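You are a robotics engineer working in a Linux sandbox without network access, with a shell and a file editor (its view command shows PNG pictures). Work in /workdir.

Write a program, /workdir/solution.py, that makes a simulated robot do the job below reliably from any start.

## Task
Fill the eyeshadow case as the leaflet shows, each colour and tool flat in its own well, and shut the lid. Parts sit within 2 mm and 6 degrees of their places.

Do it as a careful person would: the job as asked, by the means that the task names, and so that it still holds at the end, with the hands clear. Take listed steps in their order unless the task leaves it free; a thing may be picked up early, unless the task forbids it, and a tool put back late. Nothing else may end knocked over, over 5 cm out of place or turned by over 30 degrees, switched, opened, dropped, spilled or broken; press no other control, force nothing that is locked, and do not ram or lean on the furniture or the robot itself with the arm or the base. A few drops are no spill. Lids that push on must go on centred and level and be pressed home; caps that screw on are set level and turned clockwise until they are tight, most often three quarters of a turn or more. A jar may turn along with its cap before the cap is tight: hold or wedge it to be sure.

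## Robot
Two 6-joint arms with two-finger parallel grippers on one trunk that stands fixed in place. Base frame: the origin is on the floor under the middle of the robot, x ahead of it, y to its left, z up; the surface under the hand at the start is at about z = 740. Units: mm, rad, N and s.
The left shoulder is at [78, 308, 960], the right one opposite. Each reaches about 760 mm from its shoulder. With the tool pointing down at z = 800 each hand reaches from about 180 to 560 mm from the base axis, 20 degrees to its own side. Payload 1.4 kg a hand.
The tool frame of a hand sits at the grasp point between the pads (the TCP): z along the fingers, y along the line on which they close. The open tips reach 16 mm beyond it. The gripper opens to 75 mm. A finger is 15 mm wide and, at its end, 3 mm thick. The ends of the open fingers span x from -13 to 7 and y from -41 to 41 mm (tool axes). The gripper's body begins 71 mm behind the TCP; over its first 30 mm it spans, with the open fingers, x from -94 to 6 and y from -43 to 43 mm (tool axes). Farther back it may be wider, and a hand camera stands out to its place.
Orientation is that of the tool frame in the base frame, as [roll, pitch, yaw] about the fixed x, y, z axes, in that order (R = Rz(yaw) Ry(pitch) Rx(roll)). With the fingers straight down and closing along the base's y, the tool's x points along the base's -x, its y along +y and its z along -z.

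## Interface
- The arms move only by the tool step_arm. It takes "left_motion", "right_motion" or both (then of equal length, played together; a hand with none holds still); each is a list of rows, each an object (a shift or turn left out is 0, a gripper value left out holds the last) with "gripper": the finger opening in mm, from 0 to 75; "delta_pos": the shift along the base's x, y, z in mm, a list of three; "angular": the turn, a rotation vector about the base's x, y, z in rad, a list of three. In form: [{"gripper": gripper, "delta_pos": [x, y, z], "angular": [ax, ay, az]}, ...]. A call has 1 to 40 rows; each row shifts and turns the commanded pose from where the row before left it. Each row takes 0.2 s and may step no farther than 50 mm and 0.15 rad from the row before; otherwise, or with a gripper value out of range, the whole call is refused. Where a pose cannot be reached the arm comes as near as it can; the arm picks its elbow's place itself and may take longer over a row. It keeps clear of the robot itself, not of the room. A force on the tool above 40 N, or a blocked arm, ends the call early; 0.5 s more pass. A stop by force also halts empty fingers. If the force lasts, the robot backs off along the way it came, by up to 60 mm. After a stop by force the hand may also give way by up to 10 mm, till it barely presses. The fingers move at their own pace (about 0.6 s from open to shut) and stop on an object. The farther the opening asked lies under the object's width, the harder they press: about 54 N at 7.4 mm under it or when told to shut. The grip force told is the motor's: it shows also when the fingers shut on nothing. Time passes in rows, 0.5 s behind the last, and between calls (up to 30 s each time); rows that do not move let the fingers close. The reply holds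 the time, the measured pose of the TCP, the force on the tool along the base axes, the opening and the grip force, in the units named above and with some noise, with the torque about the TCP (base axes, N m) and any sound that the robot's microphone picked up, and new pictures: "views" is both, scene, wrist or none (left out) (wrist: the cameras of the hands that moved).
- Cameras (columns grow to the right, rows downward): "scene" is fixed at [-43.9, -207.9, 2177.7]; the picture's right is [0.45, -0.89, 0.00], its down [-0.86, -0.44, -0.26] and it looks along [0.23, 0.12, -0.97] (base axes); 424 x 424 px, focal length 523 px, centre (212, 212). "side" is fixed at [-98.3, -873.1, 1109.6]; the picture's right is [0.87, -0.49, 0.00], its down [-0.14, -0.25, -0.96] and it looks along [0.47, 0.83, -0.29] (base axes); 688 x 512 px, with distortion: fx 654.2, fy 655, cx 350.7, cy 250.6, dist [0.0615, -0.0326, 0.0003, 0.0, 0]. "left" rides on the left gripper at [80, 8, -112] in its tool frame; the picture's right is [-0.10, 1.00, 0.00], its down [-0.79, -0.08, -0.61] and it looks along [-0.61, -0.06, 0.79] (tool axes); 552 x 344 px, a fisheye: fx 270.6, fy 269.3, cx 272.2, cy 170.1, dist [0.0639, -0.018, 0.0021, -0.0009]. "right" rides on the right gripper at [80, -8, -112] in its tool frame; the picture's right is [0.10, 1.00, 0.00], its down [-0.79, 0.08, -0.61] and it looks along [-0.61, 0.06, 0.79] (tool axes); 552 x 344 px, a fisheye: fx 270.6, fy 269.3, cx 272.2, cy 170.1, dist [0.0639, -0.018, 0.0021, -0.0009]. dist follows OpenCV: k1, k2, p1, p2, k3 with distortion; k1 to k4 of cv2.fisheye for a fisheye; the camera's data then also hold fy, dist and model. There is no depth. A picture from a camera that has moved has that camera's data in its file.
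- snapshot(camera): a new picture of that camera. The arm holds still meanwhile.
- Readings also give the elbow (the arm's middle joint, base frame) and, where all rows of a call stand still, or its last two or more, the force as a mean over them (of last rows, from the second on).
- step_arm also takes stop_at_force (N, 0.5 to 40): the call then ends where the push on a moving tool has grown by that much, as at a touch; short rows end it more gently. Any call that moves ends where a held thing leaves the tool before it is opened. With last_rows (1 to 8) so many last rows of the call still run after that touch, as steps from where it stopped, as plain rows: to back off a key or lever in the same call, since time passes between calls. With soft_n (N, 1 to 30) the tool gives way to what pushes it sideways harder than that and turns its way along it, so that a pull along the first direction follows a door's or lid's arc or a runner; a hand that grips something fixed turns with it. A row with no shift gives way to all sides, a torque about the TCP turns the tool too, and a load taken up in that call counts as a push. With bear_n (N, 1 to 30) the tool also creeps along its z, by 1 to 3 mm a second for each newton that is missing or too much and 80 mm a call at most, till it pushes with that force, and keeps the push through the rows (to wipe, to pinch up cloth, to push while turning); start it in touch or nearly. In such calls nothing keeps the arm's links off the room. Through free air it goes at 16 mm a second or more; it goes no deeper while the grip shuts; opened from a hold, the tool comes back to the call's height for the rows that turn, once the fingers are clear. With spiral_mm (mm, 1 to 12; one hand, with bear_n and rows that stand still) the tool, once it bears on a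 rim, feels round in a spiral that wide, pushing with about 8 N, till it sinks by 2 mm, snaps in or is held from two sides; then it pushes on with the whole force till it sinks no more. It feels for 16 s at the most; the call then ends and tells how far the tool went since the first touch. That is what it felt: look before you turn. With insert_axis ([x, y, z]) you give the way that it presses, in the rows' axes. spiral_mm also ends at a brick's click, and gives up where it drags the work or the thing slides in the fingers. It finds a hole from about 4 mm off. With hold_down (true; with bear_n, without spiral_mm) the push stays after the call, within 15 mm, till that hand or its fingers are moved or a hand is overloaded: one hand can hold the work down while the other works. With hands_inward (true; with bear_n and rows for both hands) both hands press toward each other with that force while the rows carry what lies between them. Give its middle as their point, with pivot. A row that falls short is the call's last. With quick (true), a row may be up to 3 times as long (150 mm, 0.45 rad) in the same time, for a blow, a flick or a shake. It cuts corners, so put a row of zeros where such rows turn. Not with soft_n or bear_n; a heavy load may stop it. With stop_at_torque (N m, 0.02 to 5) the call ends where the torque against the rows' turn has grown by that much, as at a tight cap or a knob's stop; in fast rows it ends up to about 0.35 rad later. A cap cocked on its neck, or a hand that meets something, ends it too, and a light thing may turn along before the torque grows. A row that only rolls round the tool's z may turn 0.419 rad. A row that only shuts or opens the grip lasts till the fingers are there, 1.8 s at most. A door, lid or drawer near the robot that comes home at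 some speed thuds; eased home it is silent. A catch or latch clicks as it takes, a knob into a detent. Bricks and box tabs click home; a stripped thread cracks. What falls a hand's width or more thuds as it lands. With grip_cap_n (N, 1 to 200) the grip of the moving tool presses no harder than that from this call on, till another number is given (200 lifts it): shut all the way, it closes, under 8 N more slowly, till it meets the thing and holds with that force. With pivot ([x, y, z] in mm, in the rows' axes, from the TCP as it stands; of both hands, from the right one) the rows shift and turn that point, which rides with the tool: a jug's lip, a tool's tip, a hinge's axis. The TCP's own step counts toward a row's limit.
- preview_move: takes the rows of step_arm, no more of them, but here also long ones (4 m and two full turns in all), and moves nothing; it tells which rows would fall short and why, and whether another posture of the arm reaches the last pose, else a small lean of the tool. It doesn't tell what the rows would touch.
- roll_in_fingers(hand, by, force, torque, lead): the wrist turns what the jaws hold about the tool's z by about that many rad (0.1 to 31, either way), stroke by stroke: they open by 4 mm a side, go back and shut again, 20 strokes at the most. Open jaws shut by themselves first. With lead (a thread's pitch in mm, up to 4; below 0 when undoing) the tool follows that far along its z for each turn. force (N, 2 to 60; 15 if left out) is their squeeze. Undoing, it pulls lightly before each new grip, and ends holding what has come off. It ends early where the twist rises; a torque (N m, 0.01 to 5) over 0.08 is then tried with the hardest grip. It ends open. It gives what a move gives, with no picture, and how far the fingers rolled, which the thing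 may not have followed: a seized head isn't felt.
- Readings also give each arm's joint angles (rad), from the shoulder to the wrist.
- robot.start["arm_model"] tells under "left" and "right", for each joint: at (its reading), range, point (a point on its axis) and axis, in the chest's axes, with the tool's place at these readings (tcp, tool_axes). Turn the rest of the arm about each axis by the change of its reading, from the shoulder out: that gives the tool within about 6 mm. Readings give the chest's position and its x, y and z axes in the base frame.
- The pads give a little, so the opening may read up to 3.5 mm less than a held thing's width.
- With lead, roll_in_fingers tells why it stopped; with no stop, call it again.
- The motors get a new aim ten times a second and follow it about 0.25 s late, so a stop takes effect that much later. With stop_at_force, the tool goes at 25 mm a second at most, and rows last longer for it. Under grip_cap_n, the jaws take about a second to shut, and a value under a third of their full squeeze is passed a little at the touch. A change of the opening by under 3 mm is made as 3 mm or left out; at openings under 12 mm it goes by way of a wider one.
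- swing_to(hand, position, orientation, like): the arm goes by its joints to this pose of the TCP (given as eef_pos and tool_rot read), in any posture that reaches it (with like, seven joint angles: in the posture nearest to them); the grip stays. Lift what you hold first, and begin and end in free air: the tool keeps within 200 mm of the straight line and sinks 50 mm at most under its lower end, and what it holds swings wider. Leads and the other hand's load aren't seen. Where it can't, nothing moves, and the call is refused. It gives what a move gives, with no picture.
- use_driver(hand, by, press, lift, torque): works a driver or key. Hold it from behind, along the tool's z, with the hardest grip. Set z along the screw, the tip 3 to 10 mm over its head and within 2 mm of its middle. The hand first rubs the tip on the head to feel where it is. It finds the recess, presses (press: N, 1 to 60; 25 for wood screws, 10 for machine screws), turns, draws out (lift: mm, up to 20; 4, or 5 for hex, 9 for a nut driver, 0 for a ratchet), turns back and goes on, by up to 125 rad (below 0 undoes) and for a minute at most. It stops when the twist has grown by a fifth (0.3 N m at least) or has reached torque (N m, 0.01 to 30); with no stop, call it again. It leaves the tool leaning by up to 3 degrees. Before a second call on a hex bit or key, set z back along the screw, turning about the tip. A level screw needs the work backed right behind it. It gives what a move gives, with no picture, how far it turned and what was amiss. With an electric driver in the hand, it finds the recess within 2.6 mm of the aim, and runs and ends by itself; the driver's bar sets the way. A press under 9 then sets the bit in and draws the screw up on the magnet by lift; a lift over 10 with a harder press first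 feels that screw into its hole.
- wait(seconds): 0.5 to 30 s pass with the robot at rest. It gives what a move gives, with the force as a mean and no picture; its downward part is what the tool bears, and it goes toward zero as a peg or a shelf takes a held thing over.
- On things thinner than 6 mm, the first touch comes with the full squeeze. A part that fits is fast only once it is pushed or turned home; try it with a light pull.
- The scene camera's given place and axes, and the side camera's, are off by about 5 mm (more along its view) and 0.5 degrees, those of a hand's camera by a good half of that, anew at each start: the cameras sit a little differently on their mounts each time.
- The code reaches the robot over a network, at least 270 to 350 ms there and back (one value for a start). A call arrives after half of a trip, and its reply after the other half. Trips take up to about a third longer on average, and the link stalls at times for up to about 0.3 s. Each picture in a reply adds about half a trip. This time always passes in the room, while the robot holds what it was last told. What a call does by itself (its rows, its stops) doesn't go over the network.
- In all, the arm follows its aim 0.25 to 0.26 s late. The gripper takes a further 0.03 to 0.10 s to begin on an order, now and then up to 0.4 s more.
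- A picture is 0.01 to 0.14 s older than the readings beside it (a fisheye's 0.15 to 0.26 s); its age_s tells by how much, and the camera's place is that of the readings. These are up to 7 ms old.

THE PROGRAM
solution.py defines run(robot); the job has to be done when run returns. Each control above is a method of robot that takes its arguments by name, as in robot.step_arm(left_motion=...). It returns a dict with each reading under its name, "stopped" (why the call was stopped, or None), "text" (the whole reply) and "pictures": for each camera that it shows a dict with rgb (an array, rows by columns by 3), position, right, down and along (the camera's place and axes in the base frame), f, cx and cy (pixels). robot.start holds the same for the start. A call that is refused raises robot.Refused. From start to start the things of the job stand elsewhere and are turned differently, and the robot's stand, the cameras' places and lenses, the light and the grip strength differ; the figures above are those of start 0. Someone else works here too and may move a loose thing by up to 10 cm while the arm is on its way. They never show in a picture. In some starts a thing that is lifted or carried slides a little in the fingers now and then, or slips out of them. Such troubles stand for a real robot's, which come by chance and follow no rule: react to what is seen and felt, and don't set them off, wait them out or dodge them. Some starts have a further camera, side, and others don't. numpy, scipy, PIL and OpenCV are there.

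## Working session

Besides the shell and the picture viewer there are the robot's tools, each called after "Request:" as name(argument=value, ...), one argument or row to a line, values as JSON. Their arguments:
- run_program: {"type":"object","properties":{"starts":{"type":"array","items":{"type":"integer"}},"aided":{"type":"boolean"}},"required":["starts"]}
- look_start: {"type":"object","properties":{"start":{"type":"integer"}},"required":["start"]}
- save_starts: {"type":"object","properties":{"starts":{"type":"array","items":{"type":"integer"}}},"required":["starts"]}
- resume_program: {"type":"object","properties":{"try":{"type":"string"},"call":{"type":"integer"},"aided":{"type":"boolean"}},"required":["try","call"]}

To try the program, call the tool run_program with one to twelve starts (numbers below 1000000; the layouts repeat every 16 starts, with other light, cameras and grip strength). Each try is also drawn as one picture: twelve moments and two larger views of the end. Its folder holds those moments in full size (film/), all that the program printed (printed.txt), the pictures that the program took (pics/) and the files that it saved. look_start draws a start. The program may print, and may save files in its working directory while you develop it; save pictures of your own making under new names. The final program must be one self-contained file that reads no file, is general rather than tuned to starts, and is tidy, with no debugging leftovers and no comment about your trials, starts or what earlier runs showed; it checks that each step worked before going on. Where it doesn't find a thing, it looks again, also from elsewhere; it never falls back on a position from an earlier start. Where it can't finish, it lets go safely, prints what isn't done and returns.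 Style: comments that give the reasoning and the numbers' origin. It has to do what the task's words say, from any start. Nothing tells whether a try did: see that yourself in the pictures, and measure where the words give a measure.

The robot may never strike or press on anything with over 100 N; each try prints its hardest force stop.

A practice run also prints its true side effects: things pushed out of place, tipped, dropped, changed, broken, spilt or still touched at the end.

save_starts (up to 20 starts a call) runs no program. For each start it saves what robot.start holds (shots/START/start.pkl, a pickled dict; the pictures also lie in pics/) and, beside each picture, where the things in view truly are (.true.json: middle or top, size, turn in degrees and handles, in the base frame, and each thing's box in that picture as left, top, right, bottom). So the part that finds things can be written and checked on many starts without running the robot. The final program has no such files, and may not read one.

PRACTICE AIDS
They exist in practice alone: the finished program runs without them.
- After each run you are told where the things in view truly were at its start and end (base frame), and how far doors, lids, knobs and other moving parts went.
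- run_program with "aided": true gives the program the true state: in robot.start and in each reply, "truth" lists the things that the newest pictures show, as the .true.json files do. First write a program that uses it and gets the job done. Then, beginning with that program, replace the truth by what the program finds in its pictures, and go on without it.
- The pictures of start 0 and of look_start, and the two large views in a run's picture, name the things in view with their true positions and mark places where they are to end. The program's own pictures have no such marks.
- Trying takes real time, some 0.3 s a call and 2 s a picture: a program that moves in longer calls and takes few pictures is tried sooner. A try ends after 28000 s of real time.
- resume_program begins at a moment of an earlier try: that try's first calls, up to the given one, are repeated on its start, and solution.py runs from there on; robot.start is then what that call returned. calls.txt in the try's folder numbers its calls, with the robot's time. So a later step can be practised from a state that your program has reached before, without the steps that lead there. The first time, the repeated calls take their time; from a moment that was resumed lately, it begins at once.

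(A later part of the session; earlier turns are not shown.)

View /workdir/v/a.png

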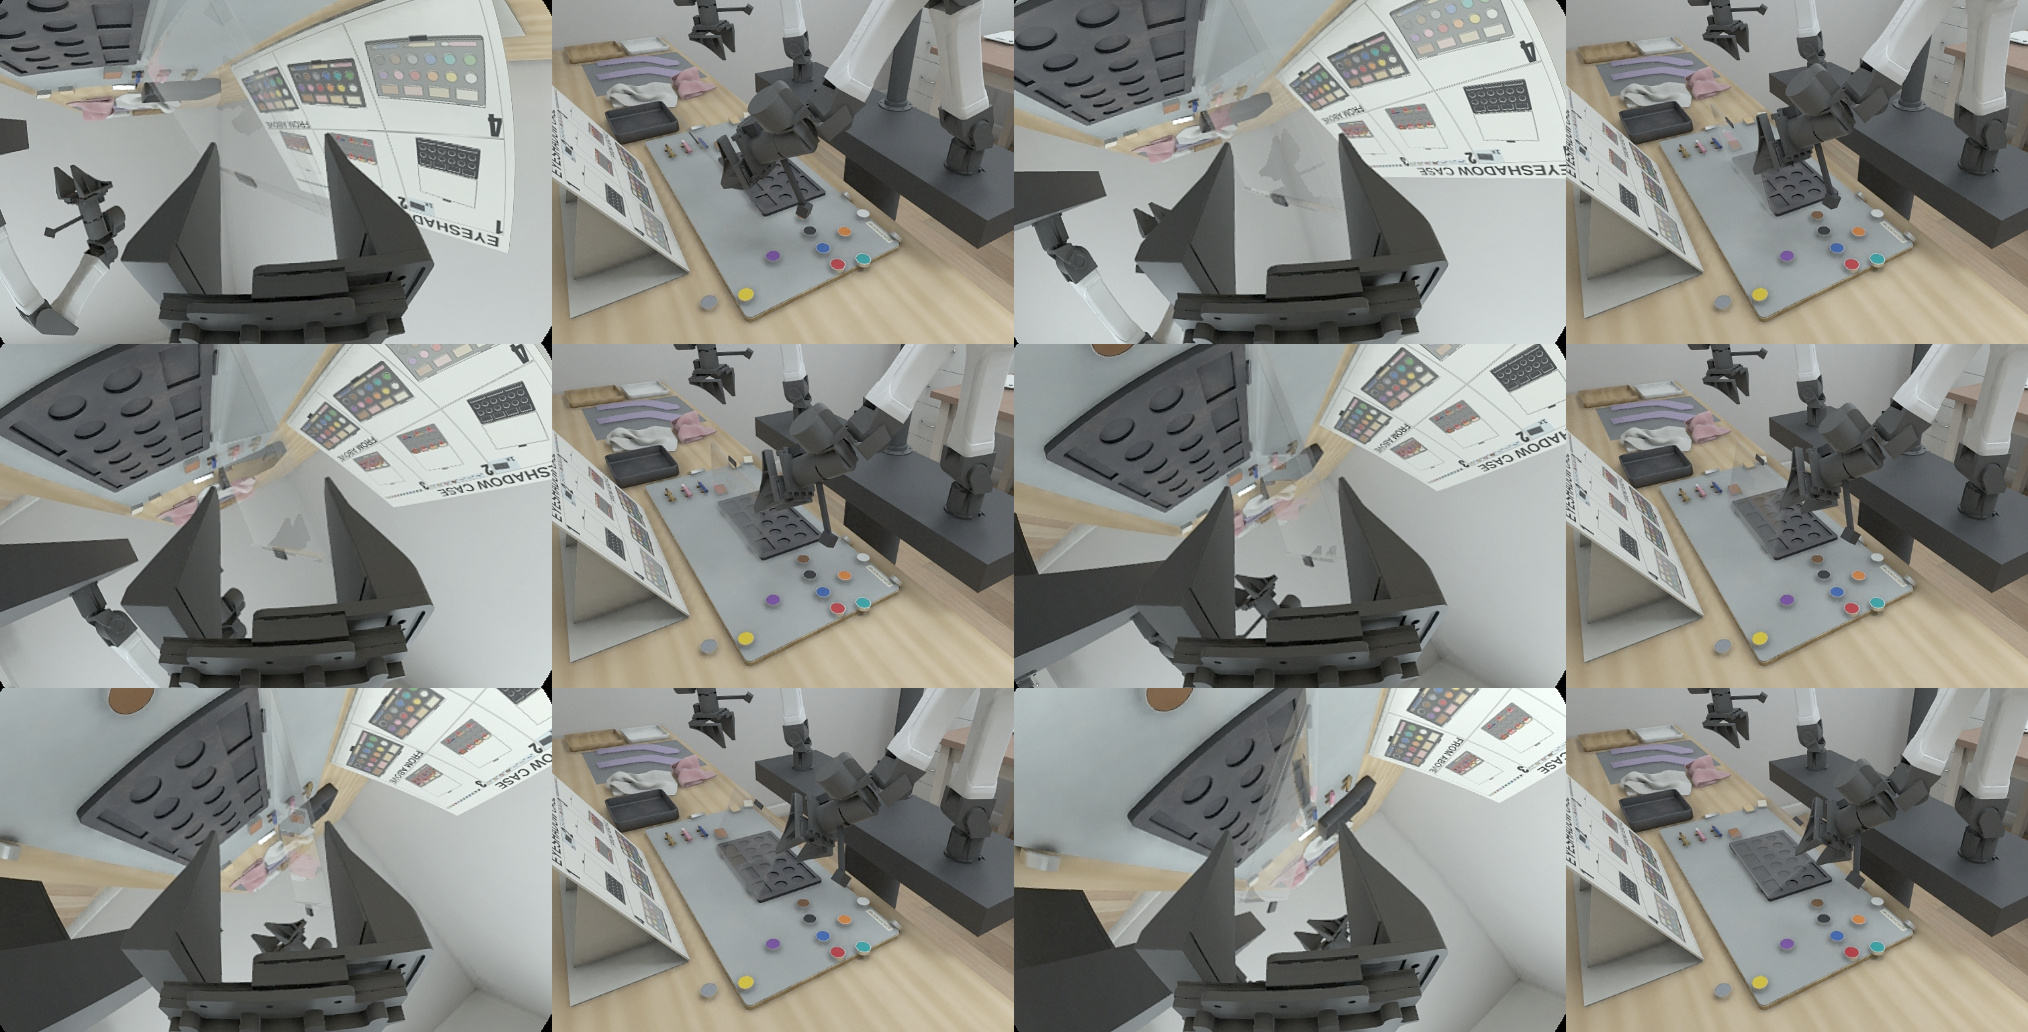

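```bash
cd /workdir; wc -l dev/p*.py; cat runs/021_start90/log.txt | head -120
```

```text
   237 dev/p1_core.py
   208 dev/p2_model.py
   252 dev/p3_arm.py
   331 dev/p4_pans.py
    71 dev/p5_room.py
   196 dev/p6_move.py
   282 dev/p7_plan.py
   276 dev/p8_find.py
   439 dev/p9_job.py
    21 dev/prof.py
  2313 total
0 0 layout 9
22 54 calibrated left 0.89 [22.48 -8.02 -1.12 -1.19  0.55 -0.99 -6.81 -1.66  8.31  0.21 -0.84 -0.61 -0.59  0.75 -0.8   0.06 -0.08 -0.63]
22 54 note ((teal 70 207 1 0 2.7) (blue -31 226 1 0 1.8) (green 19 236 1 0 1.5) (brown -38 355 -5 33 1.7) (white 121 207 6 101 4.5))
22 54 note ((green 19 235 1 0 2.0) (teal 71 206 1 0 2.6) (grey 127 206 1 0 3.3))
22 54 note ((champagne -207 -46 -4 14 5.0))
22 54 note ((champagne 235 105 -5 28 3.3))
22 54 note ((green 19 235 2 0 1.1) (teal 71 206 1 0 2.4) (grey 126 206 1 0 3.1))
24 81 note ((purple 254 313 -11 0 2.3) (white 338 262 -6 94 4.8) (grey 127 210 3 7 3.4))
26 87 note ((blue -32 227 1 0 2.0) (green 17 237 1 0 1.9) (metal -138 224 -11 0 2.5) (brown -39 356 -5 33 1.8) (white -119 351 -5 33 1.5) (pink -125 301 -6 90 2.8) (grey 126 208 1 0 3.9))
28 96 note ((green 19 235 1 0 1.8) (blue -31 225 1 0 1.9) (teal 71 206 1 0 2.9) (grey 126 207 3 7 2.6))
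31 104 trim [-0.17  0.54 -0.04 -1.17 -0.13 -0.05  0.47  0.18 -0.03] 0.94
33 112 straddles [-15.61  15.18 -31.09] (6.70 -1.90 -3.00)
34 113 not still [ 6.41 -5.86 18.05]
35 114 not still [-1.55 -0.73 -3.35]
37 121 swept [-10.21   7.23 -20.04] (-1.70 1.30 -1.20)
38 124 backed [20.76  0.11 -0.51] (-4.30 0.80 1.50)
43 145 pressed 3.32 False (-3.70 2.50 6.20)
47 152 trim [ 1.17 -0.71 -1.03 -1.13 -0.11 -0.02  0.65  0.27 -0.02] 0.93
49 159 straddles [-11.32  16.82  -7.3 ] (5.80 0.70 0.70)
50 160 not still [-4.81 -7.01 -4.36]
52 167 swept [ -9.78   6.84 -19.31] (-2.30 0.90 -2.00)
53 170 backed [21.25 -0.29 -0.03] (-2.70 0.40 -0.20)
58 191 pressed 3.17 False (-5.60 4.50 6.30)
59 194 shut False
62 198 trim [-0.35 -0.12  0.08 -0.34 -0.    0.02  0.48  0.22 -0.04] 0.95
62 198 case [ 0.65 -0.29  0.  ] -0.56
63 204 END cpu 39.10
```

```bash
cd /workdir; cat dev/p9_job.py
```

```text
# ---------------------------------------------------------------- the job

SQUEEZE = 6.0  # mm under a thing's width: some 35 N
OVERSHOOT = 1.3  # mm by which the readings run on when the fingertips press on the ground
# The leaflet's steps: tools and deep pans, then round pans. Of these, the two that look like bare metal go first.
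ORDER = sorted(WELL, key=lambda name: (SHAPE[name].round, name not in NEUTRAL))


class Job(Finder):
    def __init__(self, robot):
        super().__init__(robot)
        self.held, self.missed = None, []

    def spots(self, fit):
        return resting_places(self.room, self.arms, case.seat(fit.name)[0] if fit.name in WELL else fit.p, fit)

    def worn(self, arm, p, R):
        """A cost for a pose that has been tried in vain."""
        return 2.0 * sum(a is arm and np.linalg.norm(at - p) < 12 and np.linalg.norm(axes - R) < 0.4 for a, at, axes in self.missed)

    def plan(self, fit, detour):
        """The best grip's cost, that grip, and whether it leads to the well or, costing `detour`, to the board.

        A detour of 0 means that the thing is only to be set aside.
        """
        spots = self.spots(fit)
        best = (np.inf, None, False)
        for arm in self.arms:
            after = {}
            for grip in sorted(grips(self.room, arm, fit), key=lambda g: g.cost):
                cost = grip.cost + 0.7 * (arm is not self.busy) + self.worn(arm, grip.p, grip.R)
                if cost > best[0]:
                    continue
                # A thing goes straight to its well only if its pose in the fingers can be measured.
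                known = detour and grounded(fit) and fit.name in WELL and grip.in_sight(0.05)
                if grip.kind not in after:
                    ways = entries(self.room, grip, fit.name) if known else []
                    after[grip.kind] = (ways[0].cost if ways else np.inf, True)
                    if after[grip.kind][0] > detour and cost + detour < best[0]:
                        aside = lay_downs(self.room, grip, spots, landings(fit))
                        after[grip.kind] = min(after[grip.kind], (aside[0][0] + detour if aside else np.inf, False))
                if cost + after[grip.kind][0] < best[0]:
                    best = (cost + after[grip.kind][0], grip, after[grip.kind][1])
        LOG('plan', fit.name, best[0], best[1] and (best[1].arm.name, best[1].kind, best[1].cost), best[2]) #DEV
        return best

    def hindrance(self, fit, detour, cost):
        """The loose thing that is most in the way, if a plan on a bare board would cost much less than this."""
        others, self.room.loose = self.room.loose, []
        least, grip, direct = self.plan(fit, detour)
        ways = entries(self.room, grip, fit.name)[:1] if direct else []
        self.room.loose = others
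        if grip is None or least > cost - 3.5:
            return None
        hand = np.concatenate([finger_points(grip.width + fit.shape.slack), body_points(grip.width)])
        X = np.concatenate([p + hand @ R.T for p, R in [(grip.p, grip.R)] + [grip.tool(*way.pose()) for way in ways]])
        gaps = [(f.shape.distance(X, f.p, f.R).min(), f) for f in others if np.linalg.norm(f.p - fit.p) > 14]
        gap, other = min(gaps, key=lambda pair: pair[0], default=(np.inf, None))
        return other if gap < 5 else None

    def clear_away(self, other):
        """Set aside a thing that is in the way, or find from near that it was only a gleam. False if it stays."""
        LOG('hindrance', other.name, other.p, other.doubt) #DEV
        fit = self.inspect([other])
        if fit is None or fit.doubt > 4:
            self.forget((fit or other).p)
            return True
        cost, grip, _ = self.plan(fit, 0)
        if cost > 12 or not self.take(grip, fit, False):
            return False
        self.put_down(fit, fit.name)
        return True

    def shove(self, fit):
        """Push a thing that lies too far off toward the robot. False if there is no way to."""
        ways = [(cost + self.worn(arm, p, R), arm, p, end, R) for arm in self.arms for cost, p, end, R in shoves(self.room, arm, fit)]
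        cost, arm, p, end, R = min(ways, key=lambda way: way[0], default=(np.inf,) * 5)
        if cost == np.inf:
            return False
        LOG('shove', cost, fit.p, p, end, R[:, 2], R[:, 1], arm.joints(p, R)[1]) #DEV
        self.missed.append((arm, p, R))
        arm.errors = arm.learnt.copy()
        if self.travel(arm, p + 24 * UP, R, 0):
            miss = self.settle(arm, p, R, beyond=5.0)
            if miss is not None:
                low = UP * (np.clip(miss[2], -3, 2) - 1)
                self.track(arm, [(at + low, R) for at in np.linspace(p, end, 6)], 6)
            LOG('shoved', miss, arm.pose()[0] - end) #DEV
            self.glide(arm, arm.pose()[0] - 8 * unit(end - p) + 28 * UP, R)
        return True

    def sight(self, view, grip, fit):
        """Correct a thing's pose by a picture from the gripping hand, which shares its errors. False if it is gone."""
        (at, axes), shape = grip.found, grip.shape
        if not shape.tool and unit(view.p - at) @ axes[:, 2] < STEEP + 0.03 or not view.shows(view.pixel(at), 12):
            LOG('blind') #DEV
            return True
        # The outline's size tells the height less well than the ground does.
        spread = np.array([5, 5, 0.1, 1, 1, 5]) if fit.flat else np.array([4, 4, 0.7, 3, 3, 3])
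        now = follow(view, shape, at, axes, (10, 6, 3.5, 2.5), spread, support=0.58)
        if now is None or not may_be(now, fit.name) and now.doubt < 3:
            LOG('gone', now and now.name) #DEV
            return False
        turned = turn_of(now.R @ axes.T)
        LOG('sight', at, now.p - at, np.degrees(turned), now.support, now.grow) #DEV
        grip.found = now.p, turn(turned * UP * (not shape.round) if fit.flat else turned) @ axes
        return True

    def reach_round(self, grip, fit, view, touch, deep):
        """Lower the open fingers round a thing, seen in this view, till it is well between their pads.

        Away from the case the arm knows its height only within 5 mm, so it may first `touch` the ground.
        A thing that is not yet meant for its well is held best if the fingers stay that `deep`.
        """
        arm, bias = grip.arm, np.zeros(3)

        def goal(low):
            p, R = grip.tool(*grip.found)
            return p - low * tip_height(p, R, arm.width) * UP, R

        for attempt in range(5):
            low = touch or deep
            p, R = goal(low)
            miss = self.settle(arm, p + bias, R, beyond=7.0 if touch else 3.0 * deep)
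            if miss is None:
                return False
            bias -= 0.5 * (miss + bias) * [1, 1, not low]
            if miss[2] > 8 and attempt:
                return False
            if touch:
                # If it stops that much too early, a finger stands on something.
                touch = miss[2] > 5 + 2 * attempt
                LOG('touch', miss) #DEV
                if not touch:
                    # A wrong height has also shifted what the camera saw aslant.
                    arm.errors[2] += miss[2] + OVERSHOOT
                    arm.place(view)
                    self.sight(view, grip, fit)
                if (not self.sight(self.look(arm), grip, fit) or attempt) and touch:
                    return False
            p, R = goal(deep)
            miss = (arm.pose()[0] - p) @ turn(UP * np.arctan2(-R[0, 1], R[1, 1])) + UP * OVERSHOOT * deep
            LOG('round it', miss) #DEV
            if not touch and (np.abs(miss) < [2.5 - 0.5 * deep, 4, 1.2 if grounded(fit) and not deep else 2]).all() and low == deep:
                return True
        return (np.abs(miss) < [3.5, 4.5, 2]).all()

    def take(self, grip, fit, direct):
        """Close the fingers on a thing and lift it. False if it has moved away, or is not held."""
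        arm, shape, (at, axes) = grip.arm, grip.shape, grip.found
        arm.errors = arm.learnt.copy()
        self.missed.append((arm, grip.p, grip.R))
        back = unit(UP - grip.R[:, 2]) * max(24, shape.hull(at, axes)[:, 2].max() - (grip.p + TIP * grip.R[:, 2])[2] + 14)
        # On a slanting hand the camera hangs low, and has to be raised to see a pan's face.
        eye = grip.p + back + grip.R @ arm.mount()[0]
        lift = next((h * UP for h in range(0, 81, 20) if shape.tool or unit(eye + h * UP - at) @ axes[:, 2] > STEEP + 0.12), 0 * UP)
        if not self.travel(arm, grip.p + back + lift, grip.R, grip.width + shape.slack):
            return False
        view = self.look(arm)
        on_case = case.distance(fit.p) < 0 and self.trim(arm, view)
        if not self.sight(view, grip, fit):
            self.note(view, fit.p, 130)
            return False
        if lift.any():
            self.glide(arm, grip.tool(*grip.found)[0] + back, grip.R)
        touch = grounded(fit) and not on_case
        if not self.reach_round(grip, fit, view, touch, touch and not direct):
            self.glide(arm, grip.p + back, grip.R)
            return False
        self.grip(arm, grip.width - SQUEEZE)
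        LOG('closed', arm.width, arm.squeeze) #DEV
        self.held = grip
        if self.holding():
            grip.hold(*grip.found, *arm.pose())
            self.feel(self.look(arm), np.array([3, 3, 0.2, 5, 5, 2]))
            self.glide(arm, arm.pose()[0] + back, grip.R)
        if not self.holding():
            LOG('NOT HELD', arm.width) #DEV
            self.let_go(shape.slack, back)
            return False
        self.forget(fit.p)
        self.carried.add(fit.name)
        return True

    def holding(self):
        """The pads give, so that the opening reads up to 3.5 mm under the width; empty, they shut by SQUEEZE."""
        return bool(self.held) and -4.2 < self.held.arm.width - self.held.width < 2.5 and self.held.arm.squeeze > 4

    def let_go(self, slack, away):
        arm = self.held.arm
        p, R = arm.pose()
        self.grip(arm, self.held.width + slack)
        self.held = None
        self.glide(arm, p + away, R)

    def feel(self, view, spread):
        """Measure how the thing sits in the fingers. The pads centre it and square it to themselves."""
        grip, shape = self.held, self.held.shape
        normal = unit(grip.axes[:, 2] * [1, 0, 1])
        long = unit(np.cross(np.cross(normal, grip.axes[:, 0]), normal))
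        if not shape.round:
            long = np.array([0, np.sign(long[1]), 0]) if abs(long[1]) > 0.7 else unit(long * [1, 0, 1])
        p, R = grip.arm.pose()
        at, axes = p + R @ (grip.at * [1, 0, 1]), R @ np.c_[long, np.cross(normal, long), normal]
        grip.hold(at, axes, p, R)
        fit = grip.in_sight() and follow(view, shape, at, axes, (10, 6, 3.5, 2.5), spread, support=0.58)
        if fit:
            grip.hold(fit.p, fit.R, p, R)
            LOG('held', grip.at, grip.axes[:, 2], 'moved', fit.p - at, np.degrees(turn_of(fit.R @ axes.T)), 'grow', fit.grow, fit.support) #DEV
        else: #DEV
            LOG('not felt', fit) #DEV

    def slide_in(self, entry, name):
        """Dip the held thing into its well and draw it to the wall. False if it does not get there."""
        grip, arm, bias, beyond = self.held, self.held.arm, np.zeros(3), 2.0

        def off():
            """From where it should end: the least and the most way onward to the walls, aside and up."""
            # A picture tells depth least well; what seems to be under the well's floor is nearer to the camera.
            (at, axes), eye = grip.thing(), arm.camera(arm.q)[0]
            sunk = max(0, WELL_Z - grip.shape.hull(at, axes)[:, 2].min())
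            d = (at + sunk * (eye - at) / (eye - at)[2] - entry.pose()[0]) @ case.R
            LOG('   off', entry.walls @ d, d @ np.cross(UP, entry.ahead), d[2], 'sunk', sunk, np.degrees(turn_of(grip.thing()[1] @ entry.pose()[1].T)), 'tips', tip_height(*arm.pose(), grip.width)) #DEV
            return (entry.walls @ d).min(), (entry.walls @ d).max(), abs(d @ np.cross(UP, entry.ahead)), d[2]

        drawn = 0
        for _ in range(5):
            p, R = grip.tool(*entry.pose(SHORT))
            miss = self.settle(arm, p + bias, R, beyond)
            if miss is None or not self.holding():
                return False
            bias -= 0.5 * (miss + bias) * [1, 1, 0]
            least, most, aside, up = off()
            if least < -8.5 or most > 0.5 or aside > 2.5 or up > 2.2:
                beyond = min(beyond + 0.7 * max(up, 0), 7)
                continue
            # Under load the links give, so that the readings run ahead: a picture has to tell how far it has come.
            for pull in (2.5, 3.5, 4.5):
                (at, axes), before = grip.thing(), least
                self.drag(arm, at - HEIGHT * axes[:, 2], (entry.pose(-1.5)[0] - at) * [1, 1, 0], 1.2, pull)
                off() #DEV
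                view = self.look(arm)
                if not self.holding():
                    return False
                if self.trim(arm, view, name):
                    self.feel(view, np.array([1, 1, 0.5, 4, 4, 2]))
                least, most, aside, up = off()
                # It is at the wall, or so near and so firmly stopped that the rest is the picture's error.
                if least > -0.3 or least > -2 and least < before + 0.4 and pull > 3:
                    break
            drawn += 1
            if least > -1 - 1.5 * drawn and most < 2 + drawn and aside < 2 + 0.5 * drawn:
                return True
        return False

    def insert(self, name):
        """Carry the held thing to its well and leave it there. False if it is lost or does not go in."""
        grip, arm = self.held, self.held.arm
        for _ in range(3):
            ways = entries(self.room, grip, name)
            if not ways:
                return False
            p, R = grip.tool(*ways[0].pose(SHORT))
            if not self.travel(arm, p + 17 * UP, R) and self.holding():
                continue
            view = self.holding() and self.look(arm)
            if not self.holding():
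                return False
            if not self.trim(arm, view, name):
                self.find_case(arm)
                continue
            # What slides in the fingers slides mostly down.
            self.feel(view, np.array([0.7, 0.7, 2, 5, 5, 2]))
            ways[0].suit(grip)
            LOG('entry', name, ways[0].cost, ways[0].headroom, ways[0].ahead, np.degrees(np.arccos(ways[0].axes[2, 2]))) #DEV
            if self.slide_in(ways[0], name):
                self.let_go(10, 26 * UP)
                return True
            if not self.holding():
                return False
        return False

    def put_down(self, fit, name):
        """Set the held thing on a free spot of the board, face up if the hand can turn that far."""
        grip, arm = self.held, self.held.arm
        self.glide(arm, arm.pose()[0] + UP * max(0, 32 - arm.pose()[0][2]), arm.pose()[1])
        fit.flat = False
        ways = lay_downs(self.room, grip, self.spots(fit), landings(fit), most=80)
        if not ways:
            raise Stuck(f"there is no room to set the {fit.name} down")
        _, at, axes = ways[0]
        p, R = grip.tool(at, axes)
        LOG('put down', at, axes[:, 2], ways[0][0]) #DEV
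        self.travel(arm, p + 24 * UP, R)
        if self.holding():
            self.settle(arm, p, R, beyond=4.0)
            self.expect(fit, name, *grip.thing())
        self.let_go(12, 34 * unit(UP - arm.pose()[1][:, 2]))

    def release(self):
        """Set down what is held right where the hand is."""
        if self.held:
            p, R = self.held.arm.pose()
            X = np.concatenate([p + finger_points(self.held.width) @ R.T, self.held.shape.hull(*self.held.thing())])
            self.settle(self.held.arm, p - UP * (X[:, 2] - ground(X)).min(), R, beyond=2.0)
            self.let_go(12, 34 * UP)

    def fill(self, name):
        last, detour = np.array([60, 240 if SHAPE[name].round else -260, BOARD_Z]), 6.0
        for _ in range(10):
            fit = self.find(name, last)
            last = fit.p
            # What looks like metal while it leans may well be the white or the grey: laid flat, it will show.
            if name in NEUTRAL and 0.26 < fit.tilt < 1.3:
                fit.name = name
            LOG('found', fit.name, fit.p, fit.R[:, 2], fit.floor, fit.flat, fit.doubt) #DEV
            if np.linalg.norm(fit.p - case.seat(name)[0]) < 3 and self.sits(self.busy, fit.sights[-1].view, name):
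                return
            cost, grip, direct = self.plan(fit, detour)
            for _ in range(4):
                other = cost > 4.5 and self.hindrance(fit, detour, cost)
                if not other or not self.clear_away(other):
                    break
                cost, grip, direct = self.plan(fit, detour)
            if (grip is None or grip.cost > 3) and fit.flat and self.shove(fit):
                continue
            if grip is None:
                raise Stuck(f"no hand can take the {name}")
            if not self.take(grip, fit, direct):
                continue
            if direct and self.insert(name):
                if self.sits(grip.arm, self.look(grip.arm), name):
                    return
                LOG('NOT SEATED', name) #DEV
                last = case.seat(name)[0]
                continue
            if self.holding():
                detour += 6 * grounded(fit)
                self.put_down(fit, name)
            else:
                LOG('LOST', grip.arm.pose()[0], grip.arm.width) #DEV
                self.let_go(grip.shape.slack, 20 * UP)
            last = grip.arm.pose()[0] * [1, 1, 0]
            self.note(self.look(grip.arm), last, 60)
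        raise Stuck(f"the {name} does not go into its well")

    def check(self):
        """Look once more at each well that counts as filled: later work may have disturbed it."""
        view = None
        for name in sorted(self.room.filled, key=lambda name: WELL[name][1]):
            seat = case.seat(name)[0]
            if view is None or np.linalg.norm(view.p - seat) > 215 or not seated(self.trim(self.busy, view, name), name):
                view = self.look_at(self.nearer_arm(seat), seat, 160, opening=75)
            self.room.filled.remove(name)
            if not self.sits(self.busy, view, name):
                LOG('CHECK FAILED', name) #DEV

    def raise_lid(self, arm):
        """Take the lid between open fingers at its side and swing it till it leans forward, where its hinge holds it."""
        out = case.R[:, 1] * arm.side
        way = [straddle(arm, angle, 120, 0.4) for angle in np.linspace(LID_OPEN, rad(55), 11)]
        p, R = way[0]
        if self.travel(arm, p - 45 * R[:, 2] + 20 * out, R, STRADDLE) and self.glide(arm, p, R):
            LOG('straddles', arm.pose()[0] - p, self.reply[arm.name + '_contact_force']) #DEV
            if globals().get('LIDPICS'): self.look(arm) #DEV
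            self.send(arm, arm.paced([arm.nearest(*pose) for pose in way[1:]], 12), still=2, learn=0)
        LOG('swept', arm.pose()[0] - way[-1][0], self.reply[arm.name + '_contact_force']) #DEV
        # The rubber pad would drag lid and case along, so it first backs off the lid.
        p, R = arm.pose()
        self.glide(arm, p + 22 * case.R[:, 0], R, 8)
        LOG('backed', arm.pose()[0] - p, self.reply[arm.name + '_contact_force']) #DEV
        if globals().get('LIDPICS'): self.look(arm) #DEV
        self.glide(arm, p + 22 * case.R[:, 0] + 50 * out + 15 * UP, R, 10)

    def press_lid(self, arm):
        """Follow the lid down with shut fingers and press it home. They come down where no pan or tool is under it."""
        def over(angle, beyond=0.0):
            tip = case.pose(HINGE + 135 * np.array([-np.cos(angle), 0, np.sin(angle)]) + [0, 42.3 * arm.side, -beyond], SEATED)[0]
            poses = [tool_axes(arm.bearing(tip), rad(pitch)) for pitch in range(0, 45, 5)]
            return min(((tip - TIP * R[:, 2], R) for R in poses), key=lambda pose: arm.effort(*pose))

        arm.opening, (p, R) = 0.0, over(rad(100))
        high = [(np.r_[at[:2], 215], R) for at in (arm.pose()[0], p)]
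        self.send(arm, arm.paced([arm.nearest(*pose) for pose in high + [(p, R)]], 35), still=1)
        self.send(arm, arm.paced([arm.nearest(*over(angle)) for angle in np.linspace(rad(100), rad(8), 12)[1:]], 10), still=1, learn=0)
        # The arm gives 2.5 mm for each newton, so this presses with some 12 N.
        p, R = over(0.0)
        self.send(arm, arm.paced([arm.nearest(p - 25 * UP, R)], 5), still=2, learn=0)
        height = (arm.pose()[0] + TIP * arm.pose()[1][:, 2])[2]
        LOG('pressed', height, self.clicked, self.reply[arm.name + '_contact_force']) #DEV
        self.glide(arm, p + 45 * UP, R)
        return height

    def shut(self):
        """True once the lid has clicked home, or bears the fingertips at its shut height of 10 mm."""
        self.clicked = False
        for arm in sorted(self.arms, key=lambda arm: arm.effort(*straddle(arm, LID_OPEN, 120, 0.4))) * 2:
            arm.errors = arm.learnt.copy()
            if not self.trim(arm, self.look_at(arm, case.pose([0, 60 * arm.side, 0], SEATED)[0], 200, opening=60)):
                self.find_case(arm)
            self.raise_lid(arm)
            if 7.5 < self.press_lid(arm) < 13 or self.clicked:
                self.room.lid_open = False
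                return True
        return False

    def do(self):
        self.set_up()
        for _ in range(3):
            for name in ORDER:
                try:
                    if name not in self.room.filled:
                        self.fill(name)
                        LOG('DONE', name) #DEV
                except Stuck as why:
                    print(why)
                    LOG('FAILED', name, why) #DEV
                    self.release()
            self.check()
            if len(self.room.filled) == len(WELL):
                break
        else:
            raise Stuck("the lid stays open, since these are not in their wells: " + ", ".join(n for n in WELL if n not in self.room.filled))
        if not self.shut():
            raise Stuck("the lid is not shut")


def run(robot):
    job = Job(robot)
    try:
        job.do()
        print("The case is filled and shut.")
    except (Stuck, robot.Refused) as why:
        print("Not done:", why)
        job.release()
    if job.busy:
        job.park(job.busy)
```

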